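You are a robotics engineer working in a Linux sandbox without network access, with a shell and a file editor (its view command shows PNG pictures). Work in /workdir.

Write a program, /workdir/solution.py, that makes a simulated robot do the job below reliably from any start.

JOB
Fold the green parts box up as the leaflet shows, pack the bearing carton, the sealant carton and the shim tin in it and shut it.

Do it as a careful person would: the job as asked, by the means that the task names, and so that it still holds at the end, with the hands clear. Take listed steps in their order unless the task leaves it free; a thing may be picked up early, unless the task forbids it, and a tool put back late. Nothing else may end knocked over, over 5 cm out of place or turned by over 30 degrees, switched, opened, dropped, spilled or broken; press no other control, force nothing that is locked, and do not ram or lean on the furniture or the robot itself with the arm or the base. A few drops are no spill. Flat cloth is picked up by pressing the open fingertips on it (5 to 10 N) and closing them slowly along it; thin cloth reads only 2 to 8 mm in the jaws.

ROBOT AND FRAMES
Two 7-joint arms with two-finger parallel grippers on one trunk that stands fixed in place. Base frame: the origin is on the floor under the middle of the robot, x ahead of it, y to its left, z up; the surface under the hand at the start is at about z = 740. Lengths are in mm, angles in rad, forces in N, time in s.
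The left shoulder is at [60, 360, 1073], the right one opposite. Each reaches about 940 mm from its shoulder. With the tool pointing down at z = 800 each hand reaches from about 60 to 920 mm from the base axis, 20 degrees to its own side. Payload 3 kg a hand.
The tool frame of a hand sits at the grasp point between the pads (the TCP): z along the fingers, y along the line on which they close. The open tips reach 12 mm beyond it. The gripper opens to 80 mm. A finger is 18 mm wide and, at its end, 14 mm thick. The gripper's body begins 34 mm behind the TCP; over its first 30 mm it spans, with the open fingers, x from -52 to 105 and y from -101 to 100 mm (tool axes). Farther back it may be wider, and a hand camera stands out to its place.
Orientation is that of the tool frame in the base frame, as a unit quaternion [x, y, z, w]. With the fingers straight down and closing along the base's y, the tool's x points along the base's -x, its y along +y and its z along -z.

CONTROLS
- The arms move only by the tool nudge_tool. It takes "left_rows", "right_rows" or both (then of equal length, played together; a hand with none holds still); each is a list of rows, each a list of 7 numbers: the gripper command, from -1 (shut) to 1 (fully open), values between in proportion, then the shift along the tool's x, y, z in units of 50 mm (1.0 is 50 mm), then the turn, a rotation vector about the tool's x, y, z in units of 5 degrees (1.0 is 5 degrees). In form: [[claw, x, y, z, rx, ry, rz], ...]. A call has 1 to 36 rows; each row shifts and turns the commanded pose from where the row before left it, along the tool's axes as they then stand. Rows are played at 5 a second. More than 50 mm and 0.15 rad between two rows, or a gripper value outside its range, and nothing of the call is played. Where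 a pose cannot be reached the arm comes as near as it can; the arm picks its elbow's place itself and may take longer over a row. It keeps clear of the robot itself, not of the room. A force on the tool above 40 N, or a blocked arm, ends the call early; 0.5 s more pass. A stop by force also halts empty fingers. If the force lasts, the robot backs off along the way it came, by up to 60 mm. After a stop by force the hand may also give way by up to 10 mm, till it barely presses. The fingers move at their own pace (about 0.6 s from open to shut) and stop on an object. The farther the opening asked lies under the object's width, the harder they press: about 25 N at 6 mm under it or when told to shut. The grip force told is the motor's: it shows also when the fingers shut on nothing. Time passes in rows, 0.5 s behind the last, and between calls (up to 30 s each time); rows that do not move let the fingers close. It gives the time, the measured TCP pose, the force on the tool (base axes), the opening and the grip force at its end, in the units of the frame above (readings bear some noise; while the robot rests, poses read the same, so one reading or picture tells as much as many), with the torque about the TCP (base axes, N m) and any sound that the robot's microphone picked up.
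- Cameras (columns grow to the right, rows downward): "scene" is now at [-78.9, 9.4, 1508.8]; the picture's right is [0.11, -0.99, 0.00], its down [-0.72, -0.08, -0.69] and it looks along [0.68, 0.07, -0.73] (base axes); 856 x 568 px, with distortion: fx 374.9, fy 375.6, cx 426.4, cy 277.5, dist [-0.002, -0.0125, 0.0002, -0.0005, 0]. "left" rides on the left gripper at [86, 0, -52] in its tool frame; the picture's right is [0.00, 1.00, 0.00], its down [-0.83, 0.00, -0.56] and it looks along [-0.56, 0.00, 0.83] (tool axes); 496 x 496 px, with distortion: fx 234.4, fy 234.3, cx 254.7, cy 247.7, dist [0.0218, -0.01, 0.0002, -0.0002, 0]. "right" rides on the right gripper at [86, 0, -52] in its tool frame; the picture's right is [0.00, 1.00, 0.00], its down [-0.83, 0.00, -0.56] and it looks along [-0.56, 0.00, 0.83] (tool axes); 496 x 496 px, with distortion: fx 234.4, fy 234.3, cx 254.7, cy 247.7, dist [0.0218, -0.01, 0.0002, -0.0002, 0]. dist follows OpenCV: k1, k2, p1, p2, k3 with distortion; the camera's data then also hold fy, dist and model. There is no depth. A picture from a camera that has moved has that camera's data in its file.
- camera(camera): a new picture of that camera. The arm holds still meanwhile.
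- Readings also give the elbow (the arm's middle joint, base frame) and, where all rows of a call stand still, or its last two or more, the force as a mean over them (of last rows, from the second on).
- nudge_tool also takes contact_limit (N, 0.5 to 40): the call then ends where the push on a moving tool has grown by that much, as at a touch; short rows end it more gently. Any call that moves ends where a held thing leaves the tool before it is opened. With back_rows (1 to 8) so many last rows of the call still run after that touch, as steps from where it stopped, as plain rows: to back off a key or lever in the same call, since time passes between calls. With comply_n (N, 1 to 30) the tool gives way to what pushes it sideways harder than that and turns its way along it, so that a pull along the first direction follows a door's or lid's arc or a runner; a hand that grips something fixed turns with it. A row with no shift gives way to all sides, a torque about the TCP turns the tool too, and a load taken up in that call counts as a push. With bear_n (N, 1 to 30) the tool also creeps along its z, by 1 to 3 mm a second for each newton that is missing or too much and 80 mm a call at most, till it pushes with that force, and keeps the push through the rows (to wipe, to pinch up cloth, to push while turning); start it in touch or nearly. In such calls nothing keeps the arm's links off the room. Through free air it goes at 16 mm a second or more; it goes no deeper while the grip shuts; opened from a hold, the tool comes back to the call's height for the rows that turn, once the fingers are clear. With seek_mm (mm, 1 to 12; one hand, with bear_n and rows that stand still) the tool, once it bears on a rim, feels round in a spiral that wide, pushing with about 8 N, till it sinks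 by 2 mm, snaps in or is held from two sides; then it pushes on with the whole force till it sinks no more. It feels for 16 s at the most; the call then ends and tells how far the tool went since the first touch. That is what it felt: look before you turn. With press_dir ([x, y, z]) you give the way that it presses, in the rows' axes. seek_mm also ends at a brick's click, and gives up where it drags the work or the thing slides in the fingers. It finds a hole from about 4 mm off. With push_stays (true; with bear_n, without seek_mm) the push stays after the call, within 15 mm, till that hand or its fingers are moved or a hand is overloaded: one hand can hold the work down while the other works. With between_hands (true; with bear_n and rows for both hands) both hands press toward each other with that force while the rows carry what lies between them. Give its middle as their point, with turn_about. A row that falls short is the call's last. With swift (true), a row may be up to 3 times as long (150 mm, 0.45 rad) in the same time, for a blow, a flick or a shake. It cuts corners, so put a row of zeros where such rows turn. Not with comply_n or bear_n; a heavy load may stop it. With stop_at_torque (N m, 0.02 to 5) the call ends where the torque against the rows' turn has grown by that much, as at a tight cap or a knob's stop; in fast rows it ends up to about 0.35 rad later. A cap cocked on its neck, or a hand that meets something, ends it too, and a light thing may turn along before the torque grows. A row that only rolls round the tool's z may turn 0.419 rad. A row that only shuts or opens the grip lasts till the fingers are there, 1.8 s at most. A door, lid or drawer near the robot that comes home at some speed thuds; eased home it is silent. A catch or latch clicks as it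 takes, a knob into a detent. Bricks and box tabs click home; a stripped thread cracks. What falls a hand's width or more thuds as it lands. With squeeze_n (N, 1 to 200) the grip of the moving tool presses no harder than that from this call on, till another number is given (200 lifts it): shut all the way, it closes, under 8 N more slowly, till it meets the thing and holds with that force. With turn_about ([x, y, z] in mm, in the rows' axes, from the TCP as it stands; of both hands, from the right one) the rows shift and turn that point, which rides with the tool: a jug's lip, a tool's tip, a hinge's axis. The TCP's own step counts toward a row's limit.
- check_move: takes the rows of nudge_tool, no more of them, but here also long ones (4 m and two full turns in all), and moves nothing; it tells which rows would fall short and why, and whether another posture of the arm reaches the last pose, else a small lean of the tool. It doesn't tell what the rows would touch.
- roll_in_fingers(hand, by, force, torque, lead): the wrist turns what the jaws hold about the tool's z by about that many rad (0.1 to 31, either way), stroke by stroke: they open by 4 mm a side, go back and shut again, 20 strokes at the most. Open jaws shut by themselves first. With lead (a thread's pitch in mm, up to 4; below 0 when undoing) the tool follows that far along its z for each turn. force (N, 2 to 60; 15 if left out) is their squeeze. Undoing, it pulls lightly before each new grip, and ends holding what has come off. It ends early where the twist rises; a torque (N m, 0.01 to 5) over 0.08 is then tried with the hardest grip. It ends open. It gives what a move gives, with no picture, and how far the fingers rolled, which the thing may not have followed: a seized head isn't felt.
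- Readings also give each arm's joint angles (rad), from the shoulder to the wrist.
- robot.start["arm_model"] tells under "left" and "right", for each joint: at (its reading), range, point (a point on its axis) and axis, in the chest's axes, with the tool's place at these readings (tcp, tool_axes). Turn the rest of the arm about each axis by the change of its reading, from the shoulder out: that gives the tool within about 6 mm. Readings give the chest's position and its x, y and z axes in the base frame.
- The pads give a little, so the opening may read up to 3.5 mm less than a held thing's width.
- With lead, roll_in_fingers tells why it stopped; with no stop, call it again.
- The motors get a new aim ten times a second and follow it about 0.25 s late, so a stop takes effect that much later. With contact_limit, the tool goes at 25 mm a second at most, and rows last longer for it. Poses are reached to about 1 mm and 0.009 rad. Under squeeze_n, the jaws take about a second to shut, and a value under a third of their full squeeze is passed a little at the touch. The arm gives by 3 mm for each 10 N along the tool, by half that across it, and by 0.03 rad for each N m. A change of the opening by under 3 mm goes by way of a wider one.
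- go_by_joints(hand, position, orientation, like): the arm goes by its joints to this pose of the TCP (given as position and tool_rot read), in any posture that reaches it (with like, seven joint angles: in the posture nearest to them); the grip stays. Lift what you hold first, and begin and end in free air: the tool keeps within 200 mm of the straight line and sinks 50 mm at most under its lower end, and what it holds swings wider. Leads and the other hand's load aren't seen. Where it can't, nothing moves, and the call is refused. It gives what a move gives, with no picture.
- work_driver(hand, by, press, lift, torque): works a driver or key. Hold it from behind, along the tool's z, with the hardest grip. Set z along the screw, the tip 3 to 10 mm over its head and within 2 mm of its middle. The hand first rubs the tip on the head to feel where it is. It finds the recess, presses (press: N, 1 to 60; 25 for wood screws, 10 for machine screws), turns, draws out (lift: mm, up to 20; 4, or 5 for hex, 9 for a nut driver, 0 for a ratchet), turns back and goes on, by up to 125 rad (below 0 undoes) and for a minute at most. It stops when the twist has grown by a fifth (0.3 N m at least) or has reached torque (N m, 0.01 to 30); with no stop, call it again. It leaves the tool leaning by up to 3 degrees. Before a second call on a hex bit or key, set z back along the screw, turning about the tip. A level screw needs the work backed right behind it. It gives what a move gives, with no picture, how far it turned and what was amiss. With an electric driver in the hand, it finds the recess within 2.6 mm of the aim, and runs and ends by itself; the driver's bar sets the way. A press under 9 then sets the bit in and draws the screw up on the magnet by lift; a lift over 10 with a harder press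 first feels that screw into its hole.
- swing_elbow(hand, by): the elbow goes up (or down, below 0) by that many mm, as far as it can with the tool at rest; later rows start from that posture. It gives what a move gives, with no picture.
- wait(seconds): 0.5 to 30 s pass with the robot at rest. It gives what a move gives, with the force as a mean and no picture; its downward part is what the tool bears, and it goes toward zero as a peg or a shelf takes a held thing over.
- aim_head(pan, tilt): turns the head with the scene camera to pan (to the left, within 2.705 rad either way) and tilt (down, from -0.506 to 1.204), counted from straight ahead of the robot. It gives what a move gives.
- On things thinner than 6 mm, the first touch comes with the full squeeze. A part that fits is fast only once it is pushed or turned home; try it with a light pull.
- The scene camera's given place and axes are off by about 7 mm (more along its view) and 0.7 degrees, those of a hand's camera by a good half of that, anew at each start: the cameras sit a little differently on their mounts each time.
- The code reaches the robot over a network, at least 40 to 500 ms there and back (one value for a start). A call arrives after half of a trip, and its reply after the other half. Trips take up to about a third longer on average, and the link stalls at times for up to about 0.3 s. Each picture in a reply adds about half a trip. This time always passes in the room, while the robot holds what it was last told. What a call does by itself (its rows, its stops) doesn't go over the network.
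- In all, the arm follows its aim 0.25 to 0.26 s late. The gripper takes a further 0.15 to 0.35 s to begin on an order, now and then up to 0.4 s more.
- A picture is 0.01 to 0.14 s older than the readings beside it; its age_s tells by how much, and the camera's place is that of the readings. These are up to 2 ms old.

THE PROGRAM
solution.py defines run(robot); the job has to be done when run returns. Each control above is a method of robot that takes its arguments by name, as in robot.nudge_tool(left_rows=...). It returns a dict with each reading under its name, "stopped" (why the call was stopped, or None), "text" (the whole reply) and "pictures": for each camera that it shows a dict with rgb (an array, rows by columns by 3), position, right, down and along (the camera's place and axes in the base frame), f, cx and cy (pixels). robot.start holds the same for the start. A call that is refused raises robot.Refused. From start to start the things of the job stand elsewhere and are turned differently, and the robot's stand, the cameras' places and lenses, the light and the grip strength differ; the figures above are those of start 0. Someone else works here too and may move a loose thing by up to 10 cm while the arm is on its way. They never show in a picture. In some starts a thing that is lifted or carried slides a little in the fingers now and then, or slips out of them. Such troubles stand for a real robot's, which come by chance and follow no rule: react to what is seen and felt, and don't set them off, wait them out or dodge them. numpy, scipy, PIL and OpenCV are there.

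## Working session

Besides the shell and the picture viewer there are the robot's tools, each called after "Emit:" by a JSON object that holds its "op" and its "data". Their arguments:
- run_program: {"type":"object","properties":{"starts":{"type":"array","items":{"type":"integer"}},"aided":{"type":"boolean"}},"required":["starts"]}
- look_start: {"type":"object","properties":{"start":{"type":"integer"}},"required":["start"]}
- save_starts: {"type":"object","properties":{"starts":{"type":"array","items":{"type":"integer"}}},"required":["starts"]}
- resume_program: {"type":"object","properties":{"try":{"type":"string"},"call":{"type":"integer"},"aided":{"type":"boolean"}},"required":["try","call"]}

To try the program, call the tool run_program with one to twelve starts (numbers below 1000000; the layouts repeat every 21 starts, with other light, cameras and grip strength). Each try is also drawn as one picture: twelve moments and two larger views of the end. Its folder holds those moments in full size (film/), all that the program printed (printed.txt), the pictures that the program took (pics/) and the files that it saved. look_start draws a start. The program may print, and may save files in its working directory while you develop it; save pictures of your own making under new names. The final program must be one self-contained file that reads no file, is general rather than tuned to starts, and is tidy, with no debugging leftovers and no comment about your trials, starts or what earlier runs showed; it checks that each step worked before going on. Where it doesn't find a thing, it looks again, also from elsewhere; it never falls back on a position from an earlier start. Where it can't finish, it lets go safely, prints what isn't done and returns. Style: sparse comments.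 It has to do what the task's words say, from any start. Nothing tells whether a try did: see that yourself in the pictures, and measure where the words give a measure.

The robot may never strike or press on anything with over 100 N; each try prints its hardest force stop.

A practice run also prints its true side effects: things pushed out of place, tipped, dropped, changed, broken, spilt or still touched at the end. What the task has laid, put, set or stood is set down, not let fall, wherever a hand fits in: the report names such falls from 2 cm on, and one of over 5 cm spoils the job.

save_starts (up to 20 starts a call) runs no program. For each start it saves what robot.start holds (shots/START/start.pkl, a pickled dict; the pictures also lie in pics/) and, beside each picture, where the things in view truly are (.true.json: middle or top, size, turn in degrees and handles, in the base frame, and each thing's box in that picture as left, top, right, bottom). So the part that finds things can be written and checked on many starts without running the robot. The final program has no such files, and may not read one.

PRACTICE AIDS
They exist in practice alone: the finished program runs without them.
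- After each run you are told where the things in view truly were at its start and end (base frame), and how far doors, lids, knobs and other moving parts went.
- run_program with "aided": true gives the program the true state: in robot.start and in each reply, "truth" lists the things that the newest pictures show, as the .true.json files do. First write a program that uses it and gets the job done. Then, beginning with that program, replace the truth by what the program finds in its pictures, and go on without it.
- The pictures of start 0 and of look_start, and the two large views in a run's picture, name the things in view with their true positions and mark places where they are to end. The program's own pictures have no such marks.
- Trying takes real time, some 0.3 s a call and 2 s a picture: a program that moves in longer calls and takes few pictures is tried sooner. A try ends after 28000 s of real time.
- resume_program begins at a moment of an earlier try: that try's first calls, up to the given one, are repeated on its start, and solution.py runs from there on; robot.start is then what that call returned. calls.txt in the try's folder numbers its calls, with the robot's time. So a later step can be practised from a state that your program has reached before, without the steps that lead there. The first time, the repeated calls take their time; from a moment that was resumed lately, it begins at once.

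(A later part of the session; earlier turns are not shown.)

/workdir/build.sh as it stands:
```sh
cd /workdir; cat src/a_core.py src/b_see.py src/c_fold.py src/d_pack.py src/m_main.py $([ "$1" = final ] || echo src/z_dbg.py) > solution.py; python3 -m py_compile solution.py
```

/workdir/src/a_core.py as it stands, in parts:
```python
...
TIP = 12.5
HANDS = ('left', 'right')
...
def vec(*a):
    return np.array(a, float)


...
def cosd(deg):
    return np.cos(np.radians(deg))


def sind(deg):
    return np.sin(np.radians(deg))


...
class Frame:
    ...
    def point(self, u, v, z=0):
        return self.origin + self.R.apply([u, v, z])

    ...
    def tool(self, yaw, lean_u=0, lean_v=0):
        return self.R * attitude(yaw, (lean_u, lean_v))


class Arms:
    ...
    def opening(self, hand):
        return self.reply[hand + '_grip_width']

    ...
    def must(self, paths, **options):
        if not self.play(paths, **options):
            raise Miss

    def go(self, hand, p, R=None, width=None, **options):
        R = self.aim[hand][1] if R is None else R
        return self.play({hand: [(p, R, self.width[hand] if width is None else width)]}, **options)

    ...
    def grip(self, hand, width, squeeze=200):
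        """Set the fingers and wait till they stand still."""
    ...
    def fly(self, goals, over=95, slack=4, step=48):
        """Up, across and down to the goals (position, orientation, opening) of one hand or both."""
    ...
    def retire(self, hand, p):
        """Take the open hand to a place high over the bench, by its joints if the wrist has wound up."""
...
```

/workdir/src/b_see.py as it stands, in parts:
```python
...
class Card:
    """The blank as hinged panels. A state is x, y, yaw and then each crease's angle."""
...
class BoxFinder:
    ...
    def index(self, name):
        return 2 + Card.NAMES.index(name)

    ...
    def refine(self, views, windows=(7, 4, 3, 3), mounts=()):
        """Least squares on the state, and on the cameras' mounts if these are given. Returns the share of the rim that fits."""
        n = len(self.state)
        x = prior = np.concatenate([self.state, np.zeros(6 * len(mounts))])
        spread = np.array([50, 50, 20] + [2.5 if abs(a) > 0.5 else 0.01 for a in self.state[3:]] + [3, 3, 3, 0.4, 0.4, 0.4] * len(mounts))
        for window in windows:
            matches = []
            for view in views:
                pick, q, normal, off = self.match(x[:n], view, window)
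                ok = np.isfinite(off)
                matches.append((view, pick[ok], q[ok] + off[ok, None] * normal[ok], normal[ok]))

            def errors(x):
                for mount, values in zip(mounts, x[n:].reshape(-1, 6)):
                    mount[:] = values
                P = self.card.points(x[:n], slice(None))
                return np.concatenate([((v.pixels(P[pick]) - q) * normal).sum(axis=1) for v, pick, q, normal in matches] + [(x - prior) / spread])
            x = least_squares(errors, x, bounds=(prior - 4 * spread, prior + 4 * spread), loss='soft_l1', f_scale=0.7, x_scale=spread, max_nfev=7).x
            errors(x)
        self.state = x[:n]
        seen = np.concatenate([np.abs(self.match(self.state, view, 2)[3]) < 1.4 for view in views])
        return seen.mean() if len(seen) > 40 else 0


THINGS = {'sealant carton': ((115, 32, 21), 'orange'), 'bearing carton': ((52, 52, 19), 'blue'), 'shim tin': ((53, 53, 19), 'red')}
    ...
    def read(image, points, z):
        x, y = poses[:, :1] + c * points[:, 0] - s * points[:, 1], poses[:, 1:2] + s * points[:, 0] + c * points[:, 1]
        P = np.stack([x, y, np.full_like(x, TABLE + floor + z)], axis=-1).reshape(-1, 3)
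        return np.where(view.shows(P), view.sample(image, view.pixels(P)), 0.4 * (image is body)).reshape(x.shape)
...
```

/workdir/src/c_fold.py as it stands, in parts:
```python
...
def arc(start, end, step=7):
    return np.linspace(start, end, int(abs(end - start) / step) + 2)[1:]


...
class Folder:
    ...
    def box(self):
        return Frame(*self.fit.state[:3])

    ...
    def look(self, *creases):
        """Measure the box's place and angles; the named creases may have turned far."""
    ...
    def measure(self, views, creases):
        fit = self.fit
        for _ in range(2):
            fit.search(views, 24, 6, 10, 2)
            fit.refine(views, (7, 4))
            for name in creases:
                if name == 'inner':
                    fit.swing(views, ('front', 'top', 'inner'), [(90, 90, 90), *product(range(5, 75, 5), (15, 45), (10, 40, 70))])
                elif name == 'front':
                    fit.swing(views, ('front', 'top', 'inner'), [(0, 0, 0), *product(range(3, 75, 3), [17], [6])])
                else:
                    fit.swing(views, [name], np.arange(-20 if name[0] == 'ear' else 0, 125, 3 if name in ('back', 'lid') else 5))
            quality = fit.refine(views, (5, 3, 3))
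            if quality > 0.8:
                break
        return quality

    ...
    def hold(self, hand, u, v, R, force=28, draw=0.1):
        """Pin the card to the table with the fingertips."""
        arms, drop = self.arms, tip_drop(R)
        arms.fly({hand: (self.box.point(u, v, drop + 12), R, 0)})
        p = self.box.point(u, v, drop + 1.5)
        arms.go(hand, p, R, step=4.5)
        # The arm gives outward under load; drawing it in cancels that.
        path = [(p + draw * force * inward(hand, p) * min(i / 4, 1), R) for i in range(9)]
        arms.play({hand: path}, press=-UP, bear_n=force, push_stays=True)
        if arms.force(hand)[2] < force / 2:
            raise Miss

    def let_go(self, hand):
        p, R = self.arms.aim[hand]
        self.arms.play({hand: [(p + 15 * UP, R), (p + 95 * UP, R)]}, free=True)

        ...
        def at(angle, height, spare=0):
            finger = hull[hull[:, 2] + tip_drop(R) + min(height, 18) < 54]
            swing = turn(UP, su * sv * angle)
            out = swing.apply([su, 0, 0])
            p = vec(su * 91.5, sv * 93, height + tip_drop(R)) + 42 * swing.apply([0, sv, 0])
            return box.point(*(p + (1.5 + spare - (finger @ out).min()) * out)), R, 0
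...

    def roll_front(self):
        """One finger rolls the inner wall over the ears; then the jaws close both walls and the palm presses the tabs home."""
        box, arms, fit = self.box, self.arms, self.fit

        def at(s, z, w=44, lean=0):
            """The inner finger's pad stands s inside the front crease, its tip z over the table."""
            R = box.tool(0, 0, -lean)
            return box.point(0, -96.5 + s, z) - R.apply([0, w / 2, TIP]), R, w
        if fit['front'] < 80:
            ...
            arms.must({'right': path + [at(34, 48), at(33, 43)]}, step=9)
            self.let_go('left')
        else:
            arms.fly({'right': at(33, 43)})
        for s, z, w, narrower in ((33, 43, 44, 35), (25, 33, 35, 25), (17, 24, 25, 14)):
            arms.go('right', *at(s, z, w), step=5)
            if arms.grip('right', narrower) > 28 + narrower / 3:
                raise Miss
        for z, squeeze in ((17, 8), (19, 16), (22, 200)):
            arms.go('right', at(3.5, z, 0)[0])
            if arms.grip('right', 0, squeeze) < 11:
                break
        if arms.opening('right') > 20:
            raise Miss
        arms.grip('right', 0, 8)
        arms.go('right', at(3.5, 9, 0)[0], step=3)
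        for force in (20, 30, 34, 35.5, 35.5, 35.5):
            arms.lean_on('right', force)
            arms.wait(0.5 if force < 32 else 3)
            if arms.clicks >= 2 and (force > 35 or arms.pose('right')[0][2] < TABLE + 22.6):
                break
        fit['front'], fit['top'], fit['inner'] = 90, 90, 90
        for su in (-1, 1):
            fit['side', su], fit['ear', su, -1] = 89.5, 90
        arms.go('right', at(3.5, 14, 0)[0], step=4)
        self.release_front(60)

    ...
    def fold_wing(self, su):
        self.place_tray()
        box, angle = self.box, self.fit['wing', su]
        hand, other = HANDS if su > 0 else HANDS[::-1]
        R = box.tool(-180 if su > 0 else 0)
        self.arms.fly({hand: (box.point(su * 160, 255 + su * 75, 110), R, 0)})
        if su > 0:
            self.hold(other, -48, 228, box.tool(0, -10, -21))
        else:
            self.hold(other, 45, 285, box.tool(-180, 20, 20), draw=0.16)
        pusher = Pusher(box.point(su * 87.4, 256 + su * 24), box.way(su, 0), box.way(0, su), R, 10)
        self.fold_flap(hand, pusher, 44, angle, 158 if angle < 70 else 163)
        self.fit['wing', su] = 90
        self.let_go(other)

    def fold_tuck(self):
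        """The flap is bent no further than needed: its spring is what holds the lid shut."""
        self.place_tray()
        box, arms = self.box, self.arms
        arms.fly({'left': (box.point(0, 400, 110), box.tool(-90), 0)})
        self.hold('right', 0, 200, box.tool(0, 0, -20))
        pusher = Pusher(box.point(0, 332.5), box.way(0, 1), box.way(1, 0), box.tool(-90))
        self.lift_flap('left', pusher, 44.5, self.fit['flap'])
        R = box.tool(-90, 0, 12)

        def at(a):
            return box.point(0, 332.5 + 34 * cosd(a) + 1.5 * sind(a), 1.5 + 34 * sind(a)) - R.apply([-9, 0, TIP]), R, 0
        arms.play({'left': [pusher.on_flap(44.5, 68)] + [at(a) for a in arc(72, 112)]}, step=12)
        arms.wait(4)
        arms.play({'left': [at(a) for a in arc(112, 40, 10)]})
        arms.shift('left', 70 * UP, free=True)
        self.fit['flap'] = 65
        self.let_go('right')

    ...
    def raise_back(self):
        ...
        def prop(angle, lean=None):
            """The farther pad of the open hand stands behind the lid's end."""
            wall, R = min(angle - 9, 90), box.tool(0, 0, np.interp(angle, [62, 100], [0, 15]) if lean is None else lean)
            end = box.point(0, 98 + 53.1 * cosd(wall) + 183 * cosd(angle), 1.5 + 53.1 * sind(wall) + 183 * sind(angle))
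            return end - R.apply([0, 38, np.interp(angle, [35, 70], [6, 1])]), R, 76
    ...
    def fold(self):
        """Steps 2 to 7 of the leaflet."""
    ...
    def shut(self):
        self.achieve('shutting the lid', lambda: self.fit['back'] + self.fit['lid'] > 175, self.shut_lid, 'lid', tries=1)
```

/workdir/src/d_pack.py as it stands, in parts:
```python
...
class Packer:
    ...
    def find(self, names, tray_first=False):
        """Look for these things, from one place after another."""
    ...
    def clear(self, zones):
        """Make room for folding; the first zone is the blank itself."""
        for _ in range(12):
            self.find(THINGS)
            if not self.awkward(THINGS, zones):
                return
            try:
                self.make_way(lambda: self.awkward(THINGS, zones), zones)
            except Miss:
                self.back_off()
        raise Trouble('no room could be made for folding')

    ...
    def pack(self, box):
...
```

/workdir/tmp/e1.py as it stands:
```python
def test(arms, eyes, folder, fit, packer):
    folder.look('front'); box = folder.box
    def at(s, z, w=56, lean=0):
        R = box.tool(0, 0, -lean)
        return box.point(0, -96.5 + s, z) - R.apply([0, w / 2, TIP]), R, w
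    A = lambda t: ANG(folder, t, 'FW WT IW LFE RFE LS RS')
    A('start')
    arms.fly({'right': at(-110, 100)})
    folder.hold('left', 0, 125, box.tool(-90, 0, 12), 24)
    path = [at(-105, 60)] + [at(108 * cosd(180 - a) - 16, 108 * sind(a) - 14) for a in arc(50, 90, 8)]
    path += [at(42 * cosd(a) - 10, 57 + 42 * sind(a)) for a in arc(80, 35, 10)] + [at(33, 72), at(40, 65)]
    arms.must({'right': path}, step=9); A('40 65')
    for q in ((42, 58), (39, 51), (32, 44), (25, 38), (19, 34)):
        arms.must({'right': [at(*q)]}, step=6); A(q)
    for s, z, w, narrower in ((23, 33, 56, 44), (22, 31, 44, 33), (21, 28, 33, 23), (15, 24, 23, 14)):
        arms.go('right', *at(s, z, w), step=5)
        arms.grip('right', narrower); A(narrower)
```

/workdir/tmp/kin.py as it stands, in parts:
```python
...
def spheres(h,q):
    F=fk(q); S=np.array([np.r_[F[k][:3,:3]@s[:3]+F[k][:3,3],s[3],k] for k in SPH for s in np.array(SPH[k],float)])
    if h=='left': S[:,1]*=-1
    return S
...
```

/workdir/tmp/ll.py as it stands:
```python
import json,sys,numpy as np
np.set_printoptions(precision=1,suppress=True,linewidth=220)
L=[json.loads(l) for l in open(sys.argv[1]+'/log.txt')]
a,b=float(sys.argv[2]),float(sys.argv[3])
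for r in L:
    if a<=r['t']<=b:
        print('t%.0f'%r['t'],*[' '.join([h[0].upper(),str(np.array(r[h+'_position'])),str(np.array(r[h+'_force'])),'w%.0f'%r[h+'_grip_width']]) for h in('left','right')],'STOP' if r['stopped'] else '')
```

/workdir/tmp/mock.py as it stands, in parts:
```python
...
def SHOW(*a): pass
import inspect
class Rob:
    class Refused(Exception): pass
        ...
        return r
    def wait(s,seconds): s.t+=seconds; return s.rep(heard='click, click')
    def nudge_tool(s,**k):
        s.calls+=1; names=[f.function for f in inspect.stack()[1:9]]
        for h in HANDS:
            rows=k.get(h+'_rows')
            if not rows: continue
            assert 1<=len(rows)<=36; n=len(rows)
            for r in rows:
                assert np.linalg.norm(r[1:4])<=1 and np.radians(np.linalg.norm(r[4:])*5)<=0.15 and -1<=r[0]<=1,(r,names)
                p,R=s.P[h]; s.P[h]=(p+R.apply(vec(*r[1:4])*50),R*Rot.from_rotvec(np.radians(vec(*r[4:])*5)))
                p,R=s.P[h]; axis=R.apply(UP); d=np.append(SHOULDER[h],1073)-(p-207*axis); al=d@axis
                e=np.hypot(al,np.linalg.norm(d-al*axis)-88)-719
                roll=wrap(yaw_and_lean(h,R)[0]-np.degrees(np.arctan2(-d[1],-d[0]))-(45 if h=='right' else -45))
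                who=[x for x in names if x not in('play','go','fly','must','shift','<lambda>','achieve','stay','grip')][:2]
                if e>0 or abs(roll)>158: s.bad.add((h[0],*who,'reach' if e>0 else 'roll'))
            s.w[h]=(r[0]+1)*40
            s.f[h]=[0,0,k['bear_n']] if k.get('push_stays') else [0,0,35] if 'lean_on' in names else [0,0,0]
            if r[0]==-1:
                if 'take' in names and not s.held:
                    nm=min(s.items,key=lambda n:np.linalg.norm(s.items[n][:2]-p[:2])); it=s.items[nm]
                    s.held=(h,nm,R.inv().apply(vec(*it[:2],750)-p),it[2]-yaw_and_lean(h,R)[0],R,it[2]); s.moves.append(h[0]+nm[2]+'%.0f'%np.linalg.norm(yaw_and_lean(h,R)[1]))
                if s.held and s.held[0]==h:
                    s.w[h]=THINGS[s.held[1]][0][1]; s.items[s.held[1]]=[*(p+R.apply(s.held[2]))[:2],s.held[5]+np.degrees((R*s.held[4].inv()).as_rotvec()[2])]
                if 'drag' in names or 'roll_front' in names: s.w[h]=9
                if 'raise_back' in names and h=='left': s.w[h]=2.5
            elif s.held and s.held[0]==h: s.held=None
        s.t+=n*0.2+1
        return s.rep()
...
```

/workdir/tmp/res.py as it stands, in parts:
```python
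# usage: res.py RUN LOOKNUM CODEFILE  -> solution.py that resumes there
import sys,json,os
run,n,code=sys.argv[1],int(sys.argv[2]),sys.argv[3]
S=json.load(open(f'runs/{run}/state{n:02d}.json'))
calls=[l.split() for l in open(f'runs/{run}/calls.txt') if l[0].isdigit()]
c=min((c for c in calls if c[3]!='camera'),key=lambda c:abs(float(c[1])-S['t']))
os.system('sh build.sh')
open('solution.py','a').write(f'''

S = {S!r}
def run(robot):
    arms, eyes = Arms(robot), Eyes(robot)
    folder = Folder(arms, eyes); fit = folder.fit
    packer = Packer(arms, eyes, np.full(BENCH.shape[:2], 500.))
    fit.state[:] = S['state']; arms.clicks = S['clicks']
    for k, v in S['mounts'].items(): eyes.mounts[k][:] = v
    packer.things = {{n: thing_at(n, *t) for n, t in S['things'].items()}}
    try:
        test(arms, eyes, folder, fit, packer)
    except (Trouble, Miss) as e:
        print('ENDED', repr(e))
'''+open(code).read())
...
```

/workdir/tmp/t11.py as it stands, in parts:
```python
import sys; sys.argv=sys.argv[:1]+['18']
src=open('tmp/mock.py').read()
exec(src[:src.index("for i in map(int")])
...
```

Emit:
{"op": "resume_program", "data": {"try": "041_start18", "call": 209, "aided": true}}

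```text
start 18: the program ran to its end; ended at 627 s after 33 calls; force stops 0; side effects: spares front is still touched; spares inner is still touched; spares back is still touched; picture: runs/045_start18/film.png
truly, at the start (base frame, mm): green parts box middle [662.0, 396.0, 741.0], turned -1.0 degrees; bearing carton middle [882.0, -38.0, 749.0], turned 172.0 degrees; green parts box inside top [662.0, 397.0, 743.0], turned -1.0 degrees; sealant carton middle [604.0, -45.0, 750.0], turned -19.0 degrees; shim tin middle [777.0, 24.0, 749.0], turned -44.0 degrees; green parts box left front ear middle [543.0, 275.0, 741.0], turned to -0.0 degrees (shut 90.0, open 0.0); green parts box left side middle [544.0, 397.0, 741.0], turned to 0.0 degrees (shut 90.0, open 0.0); green parts box front wall middle [661.0, 272.0, 741.0], turned to -0.0 degrees (shut 90.0, open 0.0); green parts box wall top middle [660.0, 243.0, 741.0], turned to -0.0 degrees (shut 90.0, open 0.0); green parts box left back ear middle [546.0, 520.0, 741.0], turned to 0.0 degrees (shut 90.0, open 0.0); green parts box inner wall middle [660.0, 213.0, 741.0], turned to -0.0 degrees (shut 90.0, open 0.0); green parts box back wall middle [664.0, 519.0, 741.0], turned to -0.0 degrees (shut 90.0, open 0.0); green parts box right front ear middle [779.0, 271.0, 741.0], turned to -0.0 degrees (shut 90.0, open 0.0); green parts box right side middle [781.0, 394.0, 741.0], turned to 0.0 degrees (shut 90.0, open 0.0)
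truly, at the end (base frame, mm): green parts box middle [639.0, 129.0, 741.0], turned 1.0 degrees; bearing carton middle [759.0, -247.0, 749.0], turned -179.0 degrees; green parts box inside top [639.0, 131.0, 743.0], turned 1.0 degrees; sealant carton middle [612.0, -232.0, 750.0], turned -90.0 degrees; shim tin middle [837.0, -249.0, 749.0], turned -44.0 degrees; green parts box inner wall middle [641.0, 43.0, 773.0], turned to 116.7 degrees (shut 90.0, open 0.0); green parts box front wall middle [641.0, 32.0, 768.0], turned to 89.9 degrees (shut 90.0, open 0.0); green parts box back wall middle [637.0, 252.0, 741.0], turned to -0.0 degrees (shut 90.0, open 0.0); green parts box wall top middle [641.0, 35.0, 797.0], turned to 52.2 degrees (shut 90.0, open 0.0); green parts box left front ear middle [577.0, 35.0, 769.0], turned to 89.6 degrees (shut 90.0, open 0.0); green parts box right front ear middle [704.0, 37.0, 769.0], turned to 89.6 degrees (shut 90.0, open 0.0); green parts box right back ear middle [701.0, 227.0, 769.0], turned to 83.3 degrees (shut 90.0, open 0.0); green parts box left back ear middle [574.0, 225.0, 769.0], turned to 82.9 degrees (shut 90.0, open 0.0); green parts box lid middle [635.0, 370.0, 742.0], turned to 0.2 degrees (shut 90.0, open 0.0); green parts box left side middle [547.0, 128.0, 768.0], turned to 87.4 degrees (shut 90.0, open 0.0); green parts box right side middle [732.0, 131.0, 768.0], turned to 87.4 degrees (shut 90.0, open 0.0)
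truly, parts that move: green parts box left front ear turns from 90 (shut) to 0 (open) degrees: -0 at the start, -0 to 103 on the way, 89.6 at the end; green parts box left side turns from 90 (shut) to 0 (open) degrees: 0 at the start, 0 to 87.4 on the way, 87.4 at the end; green parts box front wall turns from 90 (shut) to 0 (open) degrees: -0 at the start, -0 to 91.8 on the way, 89.9 at the end; green parts box wall top turns from 90 (shut) to 0 (open) degrees: -0 at the start, -0 to 56.4 on the way, 52.2 at the end; green parts box left back ear turns from 90 (shut) to 0 (open) degrees: 0 at the start, 0 to 83 on the way, 82.9 at the end; green parts box inner wall turns from 90 (shut) to 0 (open) degrees: -0 at the start, -0 to 116.7 on the way, 116.7 at the end; green parts box back wall turns from 90 (shut) to 0 (open) degrees: -0 at the start, -0 to 0.1 on the way, -0 at the end; green parts box right front ear turns from 90 (shut) to 0 (open) degrees: -0 at the start, -0 to 102.8 on the way, 89.6 at the end
t581 L1 q0.93 [638.7 130.3   0.8] err [-0.3  1.3 -0.2] FW=33/31 WT=14/19
start [-0.1 -0.4  0. ] w80.1 IW=8 WT=19 RFE=83 LFE=83 FW=31 RS=84 LS=83
40 65 [ 0.9 -3.9  3. ] w54.8 WT=56 IW=23 FW=92 RFE=103 LFE=103 RS=83 LS=83
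(42, 58) [-0.2 -5.2  3.8] w54.9 WT=54 IW=31 FW=92 RFE=103 LFE=103 RS=83 LS=83
(39, 51) [-3.6 -3.1  9.6] w55.1 WT=52 IW=40 FW=92 RFE=102 LFE=102 RS=83 LS=83
(32, 44) [0.  2.2 9.4] w56.7 WT=54 IW=61 FW=86 RFE=89 LFE=89 RS=84 LS=84
(25, 38) [0.7 5.1 2.2] w57.5 WT=50 IW=77 FW=87 LFE=89 RFE=89 LS=85 RS=85
(19, 34) [0.8 8.3 2.6] w57.9 WT=48 FW=88 IW=89 LFE=89 RFE=89 LS=85 RS=85
44 [0.3 4.8 2.9] w44.9 WT=47 FW=88 IW=96 LFE=89 RFE=89 LS=86 RS=86
33 [1.2 5.4 1.5] w34.4 WT=47 IW=102 FW=89 LFE=89 RFE=89 LS=86 RS=86
23 [0.6 3.9 2.1] w24.3 IW=106 FW=89 WT=48 LFE=90 RFE=90 LS=86 RS=86
14 [-0.6  2.7  1.6] w14.9 IW=117 FW=90 WT=52 LFE=90 RFE=90 LS=87 RS=87
```

```bash
cd /workdir && python3 - <<'EOF'
def rep(a,b):
    global s
    assert s.count(a)==1,a
    s=s.replace(a,b)
p='src/c_fold.py'; s=open(p).read()
old=s[s.index("        def at(s, z, w=44, lean=0):"):s.index("        for z, squeeze in ((17, 8)")]
new='''        def at(s, z, w=56, lean=0):
            """The inner finger's pad stands s inside the front crease, its tip z over the table."""
            R = box.tool(0, 0, -lean)
            return box.point(0, -96.5 + s, z) - R.apply([0, w / 2, TIP]), R, w
        arms.clicks = 0
        arms.fly({'right': at(-110, 100)})
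        self.hold('left', 0, 125, box.tool(-90, 0, 12), 24)
        if fit['top'] + fit['inner'] < 60:
            path = [at(-105, 60)] + [at(108 * cosd(180 - a) - 16, 108 * sind(a) - 14) for a in arc(50, 90, 8)]
            path += [at(42 * cosd(a) - 10, 57 + 42 * sind(a)) for a in arc(80, 35, 10)] + [at(33, 72), at(40, 65), at(42, 58), at(39, 51), at(32, 44)]
        else:
            # The wall is hooked over already: the outer finger raises it first.
            path = [at(-70, 85, 76, 30), at(-20, 64, 76, 30), at(62, 78, 76, 30)] + [at(36, 63, 44, 30)] * 5 + [at(32, 44, 44)]
        fit['front'], fit['top'], fit['inner'] = 50, 35, 60
        # Spiralling in keeps the narrow top steep, so that the tabs pass over the floor.
        arms.must({'right': path + [at(25, 38), at(19, 34), at(19, 34)]}, step=7)
        for s, z, w, narrower in ((23, 33, 56, 44), (22, 31, 44, 33), (21, 28, 33, 23), (15, 24, 23, 14)):
            arms.go('right', *at(s, z, w), step=5)
            if arms.grip('right', narrower) > max(narrower + 5, 26):
                raise Miss
        self.let_go('left')
'''
rep(old,new)
rep("""        if arms.opening('right') > 20:
            raise Miss
""","""        else:
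            raise Miss
""")
rep("""        fit['front'], fit['top'], fit['inner'] = 90, 90, 90
""","""        fit['front'], fit['top'], fit['inner'] = 90, 80, 100
""")
rep("[(90, 90, 90), *product(range(5, 75, 5), (15, 45), (10, 40, 70))]","[(90, 80, 100), (35, 17, 6), *product(range(30, 75, 4), (30, 55), (45, 60, 75))]")
rep("""        self.arms.fly({hand: (box.point(su * 160, 255 + su * 75, 110), R, 0)})
        if su > 0:
            self.hold(other, -48, 228, box.tool(0, -10, -21))
        else:
            self.hold(other, 45, 285, box.tool(-180, 20, 20), draw=0.16)
""","""        self.arms.fly({'left': (box.point(100, 370, 130), box.tool(-180), 0)})
        if su > 0:
            self.hold(other, -48, 228, box.tool(0, -10, -21))
        else:
            self.arms.fly({'right': (box.point(-160, 150, 110), R, 0)})
            self.hold(other, 45, 285, box.tool(-180, 20, 20), draw=0.16)
""")
open(p,'w').write(s)
p='src/b_see.py'; s=open(p).read()
rep("[2.5 if abs(a) > 0.5 else 0.01 for a in self.state[3:]]","[2.5 if abs(self[k]) > 0.5 and k != 'top' else 0.01 for k in Card.NAMES[1:]]")
open(p,'w').write(s)
p='tmp/mock.py'; s=open(p).read()
rep("""        s.calls+=1; names=[f.function for f in inspect.stack()[1:9]]
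""","""        s.calls+=1; names=[f.function for f in inspect.stack()[1:9]]
        if GAP: s.check(k,names)
""")
rep("    def wait(s,","""    def check(s,k,names):
        P=dict(s.P); n=len(k.get('left_rows') or k.get('right_rows'))
        for i in range(n):
            for h in HANDS:
                if k.get(h+'_rows'):
                    r=k[h+'_rows'][i]; p,R=P[h]; P[h]=(p+R.apply(vec(*r[1:4])*50),R*Rot.from_rotvec(np.radians(vec(*r[4:])*5)))
            if np.linalg.norm(P['left'][0]-P['right'][0])>420 or (i%2 and i<n-1): continue
            S=[]
            for h in HANDS:
                key=(h,*np.round(P[h][0]/3),*np.round(P[h][1].as_rotvec()*40))
                if key not in CACHE: CACHE[key]=kin.spheres(h,kin.ik(h,*P[h],0.2)[0])
                S.append(CACHE[key])
            a,b=S; g=(np.linalg.norm(a[:,None,:3]-b[None,:,:3],axis=2)-a[:,None,3]-b[None,:,3]).min()
            who=tuple([x for x in names if x not in('play','go','fly','must','shift','<lambda>','achieve','stay','grip')][:3])
            GAPS[who]=min(GAPS.get(who,999),g)
    def wait(s,""")
rep("import inspect\n","import inspect,kin,os\nGAP=os.environ.get('GAP'); CACHE={}; GAPS={}\n")
s+="for k,g in GAPS.items():\n    if g<30: print(k,int(g))\n"
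rep("if 'drag' in names or 'roll_front' in names: s.w[h]=9","if 'drag' in names or 'roll_front' in names: s.w[h]=9")
open(p,'w').write(s)
EOF
grep -n "fit\['front'\] > 83" src/c_fold.py; sh build.sh; time GAP=1 python3 tmp/mock.py 2
```

```text
426:        self.achieve('locking the front wall', lambda: fit['front'] > 83 and self.arms.clicks >= 2, self.roll_front, 'inner')
2 The box is folded, packed and shut.
    270 804 128s ['ra0', 'ra0', 'ra0', 'ri0'] []
('fold_side', 'fold', 'run') 23
('hold', 'fold_side', 'fold') 22
('prise', 'lift_flap', 'fold_flap') 17
('bear_along', 'prise', 'lift_flap') 17
('look', 'fold', 'run') 24
('raise_front', 'fold', 'run') 13
('fold_tuck', 'fold', 'run') 11
('raise_back', 'fold', 'run') 5
('retire', 'find', 'pack') 8
('bring', 'put_in', 'pack') 22
('release', 'bring', 'put_in') 19
real	2m9.467s
user	2m5.559s
sys	0m0.316s
```

```bash
cd /workdir && python3 - <<'EOF'
def rep(a,b):
    global s
    assert s.count(a)==1,a
    s=s.replace(a,b)
p='src/c_fold.py'; s=open(p).read()
a=s.index("    def roll_front(self):"); b=s.index("        for z, squeeze in ((17, 8)")
new='''    def astride(self, s, z, w=56, lean=0):
        """The right hand over the front wall: its inner pad stands s inside the crease, that fingertip z over the table."""
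        R = self.box.tool(0, 0, -lean)
        return self.box.point(0, -96.5 + s, z) - R.apply([0, w / 2, TIP]), R, w

    def roll_front(self):
        """One finger rolls the inner wall over the ears, and the jaws draw both walls together."""
        arms, fit, at = self.arms, self.fit, self.astride
        arms.clicks = 0
        arms.fly({'right': at(-110, 100)})
        self.hold('left', 0, 125, self.box.tool(-90, 0, 12), 24)
        if fit['top'] + fit['inner'] < 60:
            path = [at(-105, 60)] + [at(108 * cosd(180 - a) - 16, 108 * sind(a) - 14) for a in arc(50, 90, 8)]
            path += [at(42 * cosd(a) - 10, 57 + 42 * sind(a)) for a in arc(80, 35, 10)] + [at(33, 72), at(40, 65), at(42, 58), at(39, 51), at(32, 44)]
        else:
            # The wall is hooked over already: the outer finger raises it first.
            path = [at(-70, 85, 76, 30), at(-20, 64, 76, 30), at(62, 78, 76, 30)] + [at(36, 63, 44, 30)] * 5 + [at(32, 44, 44)]
        fit['front'], fit['top'], fit['inner'] = 50, 35, 60
        # Spiralling in keeps the narrow top steep, so that the tabs pass over the floor.
        arms.must({'right': path + [at(25, 38), at(19, 34), at(19, 34)]}, step=7)
        for s, z, w, narrower in ((23, 33, 56, 44), (22, 31, 44, 33), (21, 28, 33, 23), (15, 24, 23, 14)):
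            arms.go('right', *at(s, z, w), step=5)
            if arms.grip('right', narrower) > max(narrower + 5, 26):
                raise Miss
        self.let_go('left')

    def lock_front(self):
        """With both walls pinched, the palm presses on their top till the tabs click home."""
        arms, fit, at = self.arms, self.fit, self.astride
        if fit['front'] < 80:
            self.roll_front()
        else:
            arms.fly({'right': at(22, 24, 36)})
'''
s=s[:a]+new+s[b:]
rep("self.roll_front, 'inner')","self.lock_front, 'inner')")
open(p,'w').write(s)
p='src/d_pack.py'; s=open(p).read()
rep("""        self.find(THINGS)
        for name in THINGS:""","""        self.arms.retire('left', vec(520, 380, 1020))
        self.find(THINGS)
        for name in THINGS:""")
open(p,'w').write(s)
p='tmp/mock.py'; s=open(p).read()
rep("GAPS[who]=min(GAPS.get(who,999),g)","GAPS[who]=min(GAPS.get(who,(999,)),(g,s.calls,i,str(P['left'][0]),str(P['right'][0])))")
rep("if g<30: print(k,int(g))","if g[0]<20: print(k,int(g[0]),*g[1:])")
rep("'roll_front' in names","'lock_front' in names")
open(p,'w').write(s)
EOF
sh build.sh; GAP=1 python3 tmp/mock.py 2
```

```text
2 The box is folded, packed and shut.
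    271 807 126s ['ra0', 'ra0', 'ra0', 'ri0'] []
('prise', 'lift_flap', 'fold_flap') 17 52 2 [795.4 148.7 752.5] [606.2  81.3 758. ]
('bear_along', 'prise', 'lift_flap') 17 53 0 [795.4 148.7 752.5] [606.2  81.3 758. ]
('raise_front', 'fold', 'run') 13 102 9 [639.6 180.6 754. ] [633.5  49.  843.3]
('fold_tuck', 'fold', 'run') 11 191 8 [657.4 297.1 783.4] [648.4 162.9 758. ]
('raise_back', 'fold', 'run') 5 209 10 [640.9 -17.7 983. ] [638.2 -68.8 762.8]
```

```bash
cd /workdir && sed -i "s/np.interp(angle, \[62, 100\], \[0, 15\])/np.interp(angle, [62, 100], [0, 25])/; s/self.hold('right', 0, 200, box.tool(0, 0, -20))/self.hold('right', 0, 194, box.tool(0, 0, -20))/" src/c_fold.py && sh build.sh && GAP=1 python3 tmp/mock.py 2 | tail -3
```

```text
('bear_along', 'prise', 'lift_flap') 17 53 0 [795.4 148.7 752.5] [606.2  81.3 758. ]
('raise_front', 'fold', 'run') 13 102 9 [639.6 180.6 754. ] [633.5  49.  843.3]
('fold_tuck', 'fold', 'run') 17 191 8 [657.4 297.1 783.4] [648.1 156.9 758. ]
```

```bash
cd /workdir && cat > tmp/e2.py <<'EOF'
def test(arms, eyes, folder, fit, packer):
    folder.look('front')
    folder.place_blank = lambda: None
    folder.fold()
    packer.pack(folder.box)
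    folder.look('back')
    folder.shut()
EOF
python3 tmp/res.py 041_start18 3 tmp/e2.py
```

```text
041_start18 ['209', '575.6', 's', 'nudge_tool']
```

Emit:
{"op": "resume_program", "data": {"try": "041_start18", "call": 209, "aided": true}}

```text
start 18: the program ran to its end; ended at 1225 s after 245 calls; force stops 2, the hardest at 40 N; side effects: none; picture: runs/046_start18/film.png
truly, at the start (base frame, mm): green parts box middle [662.0, 396.0, 741.0], turned -1.0 degrees; bearing carton middle [882.0, -38.0, 749.0], turned 172.0 degrees; green parts box inside top [662.0, 397.0, 743.0], turned -1.0 degrees; sealant carton middle [604.0, -45.0, 750.0], turned -19.0 degrees; shim tin middle [777.0, 24.0, 749.0], turned -44.0 degrees; green parts box left front ear middle [543.0, 275.0, 741.0], turned to -0.0 degrees (shut 90.0, open 0.0); green parts box left side middle [544.0, 397.0, 741.0], turned to 0.0 degrees (shut 90.0, open 0.0); green parts box front wall middle [661.0, 272.0, 741.0], turned to -0.0 degrees (shut 90.0, open 0.0); green parts box wall top middle [660.0, 243.0, 741.0], turned to -0.0 degrees (shut 90.0, open 0.0); green parts box left back ear middle [546.0, 520.0, 741.0], turned to 0.0 degrees (shut 90.0, open 0.0); green parts box inner wall middle [660.0, 213.0, 741.0], turned to -0.0 degrees (shut 90.0, open 0.0); green parts box back wall middle [664.0, 519.0, 741.0], turned to -0.0 degrees (shut 90.0, open 0.0); green parts box right front ear middle [779.0, 271.0, 741.0], turned to -0.0 degrees (shut 90.0, open 0.0); green parts box right side middle [781.0, 394.0, 741.0], turned to 0.0 degrees (shut 90.0, open 0.0)
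truly, at the end (base frame, mm): green parts box middle [651.0, -33.0, 741.0], turned 0.0 degrees; bearing carton middle [759.0, -247.0, 749.0], turned -179.0 degrees; green parts box inside top [651.0, -32.0, 743.0], turned 0.0 degrees; sealant carton middle [612.0, -232.0, 750.0], turned -90.0 degrees; shim tin middle [837.0, -249.0, 749.0], turned -44.0 degrees; green parts box left lid wing middle [564.0, 209.0, 776.0], turned to 87.1 degrees (shut 90.0, open 0.0); green parts box wall top middle [651.0, -127.0, 795.0], turned to 75.2 degrees (shut 90.0, open 0.0); green parts box left back ear middle [589.0, 64.0, 768.0], turned to 83.0 degrees (shut 90.0, open 0.0); green parts box left side middle [559.0, -33.0, 768.0], turned to 89.3 degrees (shut 90.0, open 0.0); green parts box inner wall middle [651.0, -123.0, 770.0], turned to 103.8 degrees (shut 90.0, open 0.0); green parts box front wall middle [651.0, -130.0, 768.0], turned to 89.7 degrees (shut 90.0, open 0.0); green parts box lid middle [652.0, 207.0, 755.0], turned to -1.6 degrees (shut 90.0, open 0.0); green parts box lid flap middle [653.0, 306.0, 783.0], turned to 64.9 degrees (shut 90.0, open 0.0); green parts box back wall middle [652.0, 90.0, 744.0], turned to 6.2 degrees (shut 90.0, open 0.0); green parts box right lid wing middle [737.0, 209.0, 776.0], turned to 95.2 degrees (shut 90.0, open 0.0); green parts box right back ear middle [715.0, 63.0, 769.0], turned to 83.7 degrees (shut 90.0, open 0.0)
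truly, parts that move: green parts box left front ear turns from 90 (shut) to 0 (open) degrees: -0 at the start, -0 to 101.7 on the way, 89.6 at the end; green parts box left side turns from 90 (shut) to 0 (open) degrees: 0 at the start, 0 to 90.1 on the way, 89.3 at the end; green parts box front wall turns from 90 (shut) to 0 (open) degrees: -0 at the start, -0 to 91.6 on the way, 89.7 at the end; green parts box wall top turns from 90 (shut) to 0 (open) degrees: -0 at the start, -0 to 80.2 on the way, 75.2 at the end; green parts box left back ear turns from 90 (shut) to 0 (open) degrees: 0 at the start, 0 to 83.7 on the way, 83 at the end; green parts box inner wall turns from 90 (shut) to 0 (open) degrees: -0 at the start, -0 to 121.9 on the way, 103.8 at the end; green parts box back wall turns from 90 (shut) to 0 (open) degrees: -0 at the start, -1.4 to 7 on the way, 6.2 at the end; green parts box right front ear turns from 90 (shut) to 0 (open) degrees: -0 at the start, -0 to 101.4 on the way, 89.9 at the end
 40 N (the readings are from after the stop) (hand on the other arm); the com
  MISS [('achieve', 639), ('_look', 1389), ('look', 598), ('fly', 211)]
t838 L6 q0.80 [646.  -32.9  -0.5] err [-1.   1.1 -0.5] WT=80/76 RLW=83/86
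  ! t875 right hand out of reach, approached as far as the arm can: row 3 (row 3: the arm would meet the other arm; short by 7.0 mm and 0.0 rad)
  ! t877 right hand out of reach, approached as far as the arm can: row 1 (row 1: the arm would meet the other arm; short by 7.0 mm and 0.0 rad)
  MISS [('achieve', 639), ('_look', 1389), ('look', 598), ('fly', 211)]
  ! t880 stopped in row 12 (right hand): the force on the tool passed its limit at 40 N (the readings are from after the stop) (hand on the other arm); the com
  MISS [('achieve', 639), ('_look', 1389), ('look', 598), ('fly', 211)]
t880 L7 q0.80 [647.  -34.2  -0.3] err [-0.   0.8 -0.3] WT=80/76 RLW=95/95
t936 L8 q0.85 [645.4 -36.1  -0.3] err [-0.6  0.9 -0.3] WT=80/76 LF=65/65
  open [ 0.1  0.1 -0.3] [-3.1 -1.6 22.7] 646 -36 741 0.0  BW=6.9 L=-3.6
  prop [-0.7  0.3  0.2] [-2.8  0.2 23.3] 646 -36 741 0.0  BW=6.9 L=-3.6
  up [-0.   0.1  0. ] [-2.8 -1.2 24.3] 647 -36 741 0.0  BW=6.9 L=-3.5
  down [ 0.3 -0.6 -0.2] [-2.5 -1.3 24.7] 647 -36 741 0.0  L=-3.5 LLW=87.2
t1005 L9 q0.83 [646.8 -35.5  -0.3] err [-0.2  0.5 -0.3] WT=80/75 BW=7/7 L=-3/-3
  open [ 0.1 -0.1 -0.2] [-5.3 -2.2 23.4] 648 -36 741 0.0  BW=5.2 RLW=95.3
  prop [-1.1  0.3  0.2] [-5.  -2.3 23.2] 648 -36 741 0.0  BW=5.2 RLW=95.3
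  up [-0.  -0.1  0. ] [-3.3 -1.4 22.7] 648 -36 741 0.0  BW=5.2 L=-2.0
  down [0.6 0.5 0. ] [-3.  -0.5 25.3] 648 -36 741 0.0  L=-2.0 LLW=87.2
t1075 L10 q0.79 [648.9 -35.6  -0.5] err [-0.1  0.4 -0.5] WT=80/75 BW=5/5 L=-1/-2
  open [ 0.1  0.3 -0.2] [-4.  -2.1 23.4] 649 -36 741 0.0  BW=4.7 L=-1.6
  prop [-0.3 -0.6  0.6] [-2.2 -2.6 22.3] 649 -36 741 0.0  BW=4.7 RLW=95.2
  up [ 0. -0. -0.] [-1.5 -1.6 22.9] 650 -35 741 0.0  BW=4.7 L=-1.6
  down [-0.1 -0.   0.2] [-2.2 -2.5 22.7] 650 -35 741 0.0  L=-1.5 RLW=95.2
t1150 L11 q0.80 [650.4 -34.5  -0.7] err [ 0.4  0.5 -0.7] WT=80/75 BW=0/5 L=4/-2
  open [0.  0.6 0.4] [-2.2  2.2 22.8] 651 -33 741 0.0  BW=6.5 RLW=95.2
  prop [-0.6 -0.2  0.7] [-2.7  1.1 22.5] 651 -33 741 0.0  BW=6.1 RLW=95.2
  up [-0.  -0.1  0.1] [-2.9  2.2 23.2] 651 -33 741 0.0  BW=6.1 L=-1.6
  down [-0.3  0.1  0.5] [-2.1  2.1 23.3] 651 -33 741 0.0  L=-1.6 RLW=95.2 LF=64.9
t1224 L12 q0.82 [651.9 -33.   -0.3] err [ 0.9  0.  -0.3] WT=80/75 BW=5/6 L=-0/-2
ENDED Trouble('raising the back wall did not work')
```

```bash
cd /workdir; head -22 runs/046_start18/printed.txt | cut -c1-230; python3 tmp/ll.py runs/046_start18 936 975
```

```text
t581 L1 q0.93 [638.7 130.3   0.8] err [-0.3  1.3 -0.2] FW=32/31
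  lean 10 z765.1 w9.1 0  lean 26 z764.6 w9.2 0  lean 31 z764.3 w9.2 0  lean 32 z763.3 w9.4 0  ! t650 heard: click, click
t662 L2 q0.90 [638.3 130.8   0.7] err [ 0.3  0.8 -0.3] IW=100/100
t690 L3 q0.88 [641.  -33.8  -3.1] err [ 0.   1.2 -0.1] 
t754 L4 q0.89 [660.6 -37.9   1.3] err [-0.4  1.1 -0.7] LLW=88/87
t777 L5 q0.89 [640.  -33.7  -3.1] err [ 0.   1.3 -0.1] WT=80/76
  ! t832 right hand out of reach, approached as far as the arm can: row 3 (row 3: the arm would meet the other arm; short by 15.0 mm and 0.0 rad)
  ! t834 right hand out of reach, approached as far as the arm can: row 1 (row 1: the arm would meet the other arm; short by 18.0 mm and 0.0 rad)
  MISS [('achieve', 639), ('_look', 1389), ('look', 598), ('fly', 211)]
  ! t838 stopped in row 12 (right hand): the force on the tool passed its limit at 40 N (the readings are from after the stop) (hand on the other arm); the com
  MISS [('achieve', 639), ('_look', 1389), ('look', 598), ('fly', 211)]
t838 L6 q0.80 [646.  -32.9  -0.5] err [-1.   1.1 -0.5] WT=80/76 RLW=83/86
  ! t875 right hand out of reach, approached as far as the arm can: row 3 (row 3: the arm would meet the other arm; short by 7.0 mm and 0.0 rad)
  ! t877 right hand out of reach, approached as far as the arm can: row 1 (row 1: the arm would meet the other arm; short by 7.0 mm and 0.0 rad)
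  MISS [('achieve', 639), ('_look', 1389), ('look', 598), ('fly', 211)]
  ! t880 stopped in row 12 (right hand): the force on the tool passed its limit at 40 N (the readings are from after the stop) (hand on the other arm); the com
  MISS [('achieve', 639), ('_look', 1389), ('look', 598), ('fly', 211)]
t880 L7 q0.80 [647.  -34.2  -0.3] err [-0.   0.8 -0.3] WT=80/76 RLW=95/95
t936 L8 q0.85 [645.4 -36.1  -0.3] err [-0.6  0.9 -0.3] WT=80/76 LF=65/65
  open [ 0.1  0.1 -0.3] [-3.1 -1.6 22.7] 646 -36 741 0.0  BW=6.9 L=-3.6
  prop [-0.7  0.3  0.2] [-2.8  0.2 23.3] 646 -36 741 0.0  BW=6.9 L=-3.6
  up [-0.   0.1  0. ] [-2.8 -1.2 24.3] 647 -36 741 0.0  BW=6.9 L=-3.5
t936 L [649.7 201.3 962. ] [ 0.  -0.2  0.5] w80 R [ 649.1 -141.1  960.6] [1.8 0.7 0.1] w80 
t943 L [646.  322.1 809.5] [ 0.8 -0.4  0.1] w32 R [ 649.  -140.8  960.6] [0.2 0.1 0.4] w80 
t945 L [645.8 322.6 809.1] [ 0.4  0.4 -0.4] w32 R [646.4 -73.5 782.5] [ 1.2  0.7 -0.1] w0 
t947 L [645.9 322.7 809.1] [ 0.6  0.6 -1. ] w32 R [646.3 -68.7 779.6] [-0.5  0.1 -0.2] w0 
t949 L [645.9 322.6 809.1] [-0.1 -0.5  0.3] w32 R [644.5 -68.9 771. ] [ 0.  -0.8 -0.1] w0 
t951 L [645.9 322.6 809.1] [ 0.7  0.3 -0.5] w32 R [644.9 -69.2 764.2] [-0.2 -0.6  0.4] w0 STOP
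t954 L [645.5 322.6 809.5] [ 0.9  0.6 -0.2] w32 R [645.9 -69.5 763.7] [-3.  -2.4 23.6] w0 
t956 L [645.2 306.9 767.9] [-0.8  0.1  0.7] w32 R [646.  -69.5 763.7] [-5.3 -2.2 23.5] w0 
t958 L [645.2 306.6 768.8] [-2.2 -1.8  2.4] w2 R [646.2 -69.4 763.7] [-3.2 -1.3 22.7] w0 
t960 L [645.3 306.7 768.8] [-1.2 -0.9  2.6] w2 R [646.3 -69.4 763.7] [-3.5 -2.1 24.2] w0 
t963 L [644.5 180.3 963.7] [ 0.5 -0.2 -1.3] w2 R [646.5 -68.7 763.7] [-4.1 -0.8 23. ] w0 
t966 L [644.  179.4 964.7] [0.2 0.6 0.4] w20 R [646.6 -68.7 763.7] [-5.8 -2.3 24. ] w0 
t968 L [644.1 148.3 943.3] [ 0.   0.6 -1. ] w76 R [646.6 -68.7 763.7] [-3.1 -1.5 21.6] w0 
t970 L [644.7 141.5 947.6] [-0.7  0.3  0.2] w76 R [646.7 -68.7 763.7] [-2.8  0.2 23.3] w0 
```

```bash
cd /workdir && python3 - <<'EOF'
import json
L=[json.loads(l) for l in open('runs/046_start18/log.txt')]
for r in L:
    if 957<r['t']<967: print(r['t'],r['left_grip_width'],r['left_grasp_force'],r['stopped'],[l for l in r['text'].split('\n') if not l.startswith(('left_','right_','t:','chest','head'))])
EOF
ls runs/046_start18/film | head -20; grep -n "BW=\|LF=" runs/032*/printed.txt | head -20 | cut -c1-200
```

```text
958.0 2.5 21.3 None ["left joints allow a turn about the tool's z of: [4.189, -2.618]", 'stops so far: 2, the hardest at 40 N']
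959.7 2.5 22.1 None ["left joints allow a turn about the tool's z of: [4.189, -2.618]", 'stops so far: 2, the hardest at 40 N']
963.4 2.5 22.2 None ["left joints allow a turn about the tool's z of: [4.538, -1.396]", 'stops so far: 2, the hardest at 40 N']
965.5 19.7 0.4 None ["left joints allow a turn about the tool's z of: [4.538, -1.396]", 'stops so far: 2, the hardest at 40 N']
00_575s.png
01_605s.png
02_672s.png
03_708s.png
04_746s.png
05_828s.png
06_873s.png
07_970s.png
08_1024s.png
09_1088s.png
10_1212s.png
11_1225s.png
3:  lifted [2.7 0.2 0.1] 641 -19 741 0.0  LF=62.2 L=10.7
4:  lifted [-0.6  1.4 -0.1] 641 -18 741 0.0  LF=55.2 L=13.3
5:  lifted [1.1 0.7 1.2] 641 -18 741 0.0  LF=49.3 L=12.4
6:  rest 641 -18 741 0.0  LF=64.1 BW=18.4 L=-0.8
7:  280 [-0.4  0.3  0.8] 642 -19 741 0.0  LF=72.2 L=-2.5
8:  230 [0.3 9.7 6. ] 642 -19 741 0.0  LF=124.7 L=10.6
10:  190 [0.3 1.  0.1] 641 -30 741 -1.0  L=7.1 LF=73.7
11:  65 [-0.6 24.1  8. ] 642 -70 742 -1.0  L=18.6 LF=78.1
12:  up [-0.5  6.4  1.8] 643 -73 741 -1.0  L=12.5 LF=81.4
14:lid 631 -50 741 1.0  LF=70.1 BW=4.2 L=5.0
21:packed 631 -50 741 1.0  LF=70.0 BW=4.2
22:  110 [-0.9  3.7  1.8] 632 -49 741 1.0  LF=110.4 L=16.3 RLW=74.0 LLW=66.6
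24:  60 [ 0.5 -0.4  0.2] 632 -49 741 1.0  BW=0.7 L=2.9 RLW=74.0
25:  52 [0.7 0.1 0.5] 632 -49 741 1.0  BW=0.7 L=2.9 RLW=74.0
26:  46 [-0.  -0.5 -0.6] 632 -49 741 1.0  BW=0.7 L=2.9 RLW=74.0
27:  40 [0.6 0.4 0.4] 632 -49 741 1.0  BW=0.7 L=2.9 RLW=74.0
28:  30 [-0.2 -0.5 -0.6] 632 -49 741 1.0  BW=0.7 L=2.9 RLW=74.0
29:  18 [-0.1 -0.6  0.3] 632 -49 741 1.0  BW=0.7 L=2.9 RLW=74.0
30:  flap [ 0.3 -0.7 -0.8] [-0.9  0.4  0. ] 632 -49 741 1.0  BW=0.7 L=2.9 RLW=74.0
31:  in [0.  0.3 0.8] [-0.  -0.5  0.8] 632 -49 741 1.0  BW=0.7 L=2.9 RLW=74.0
```

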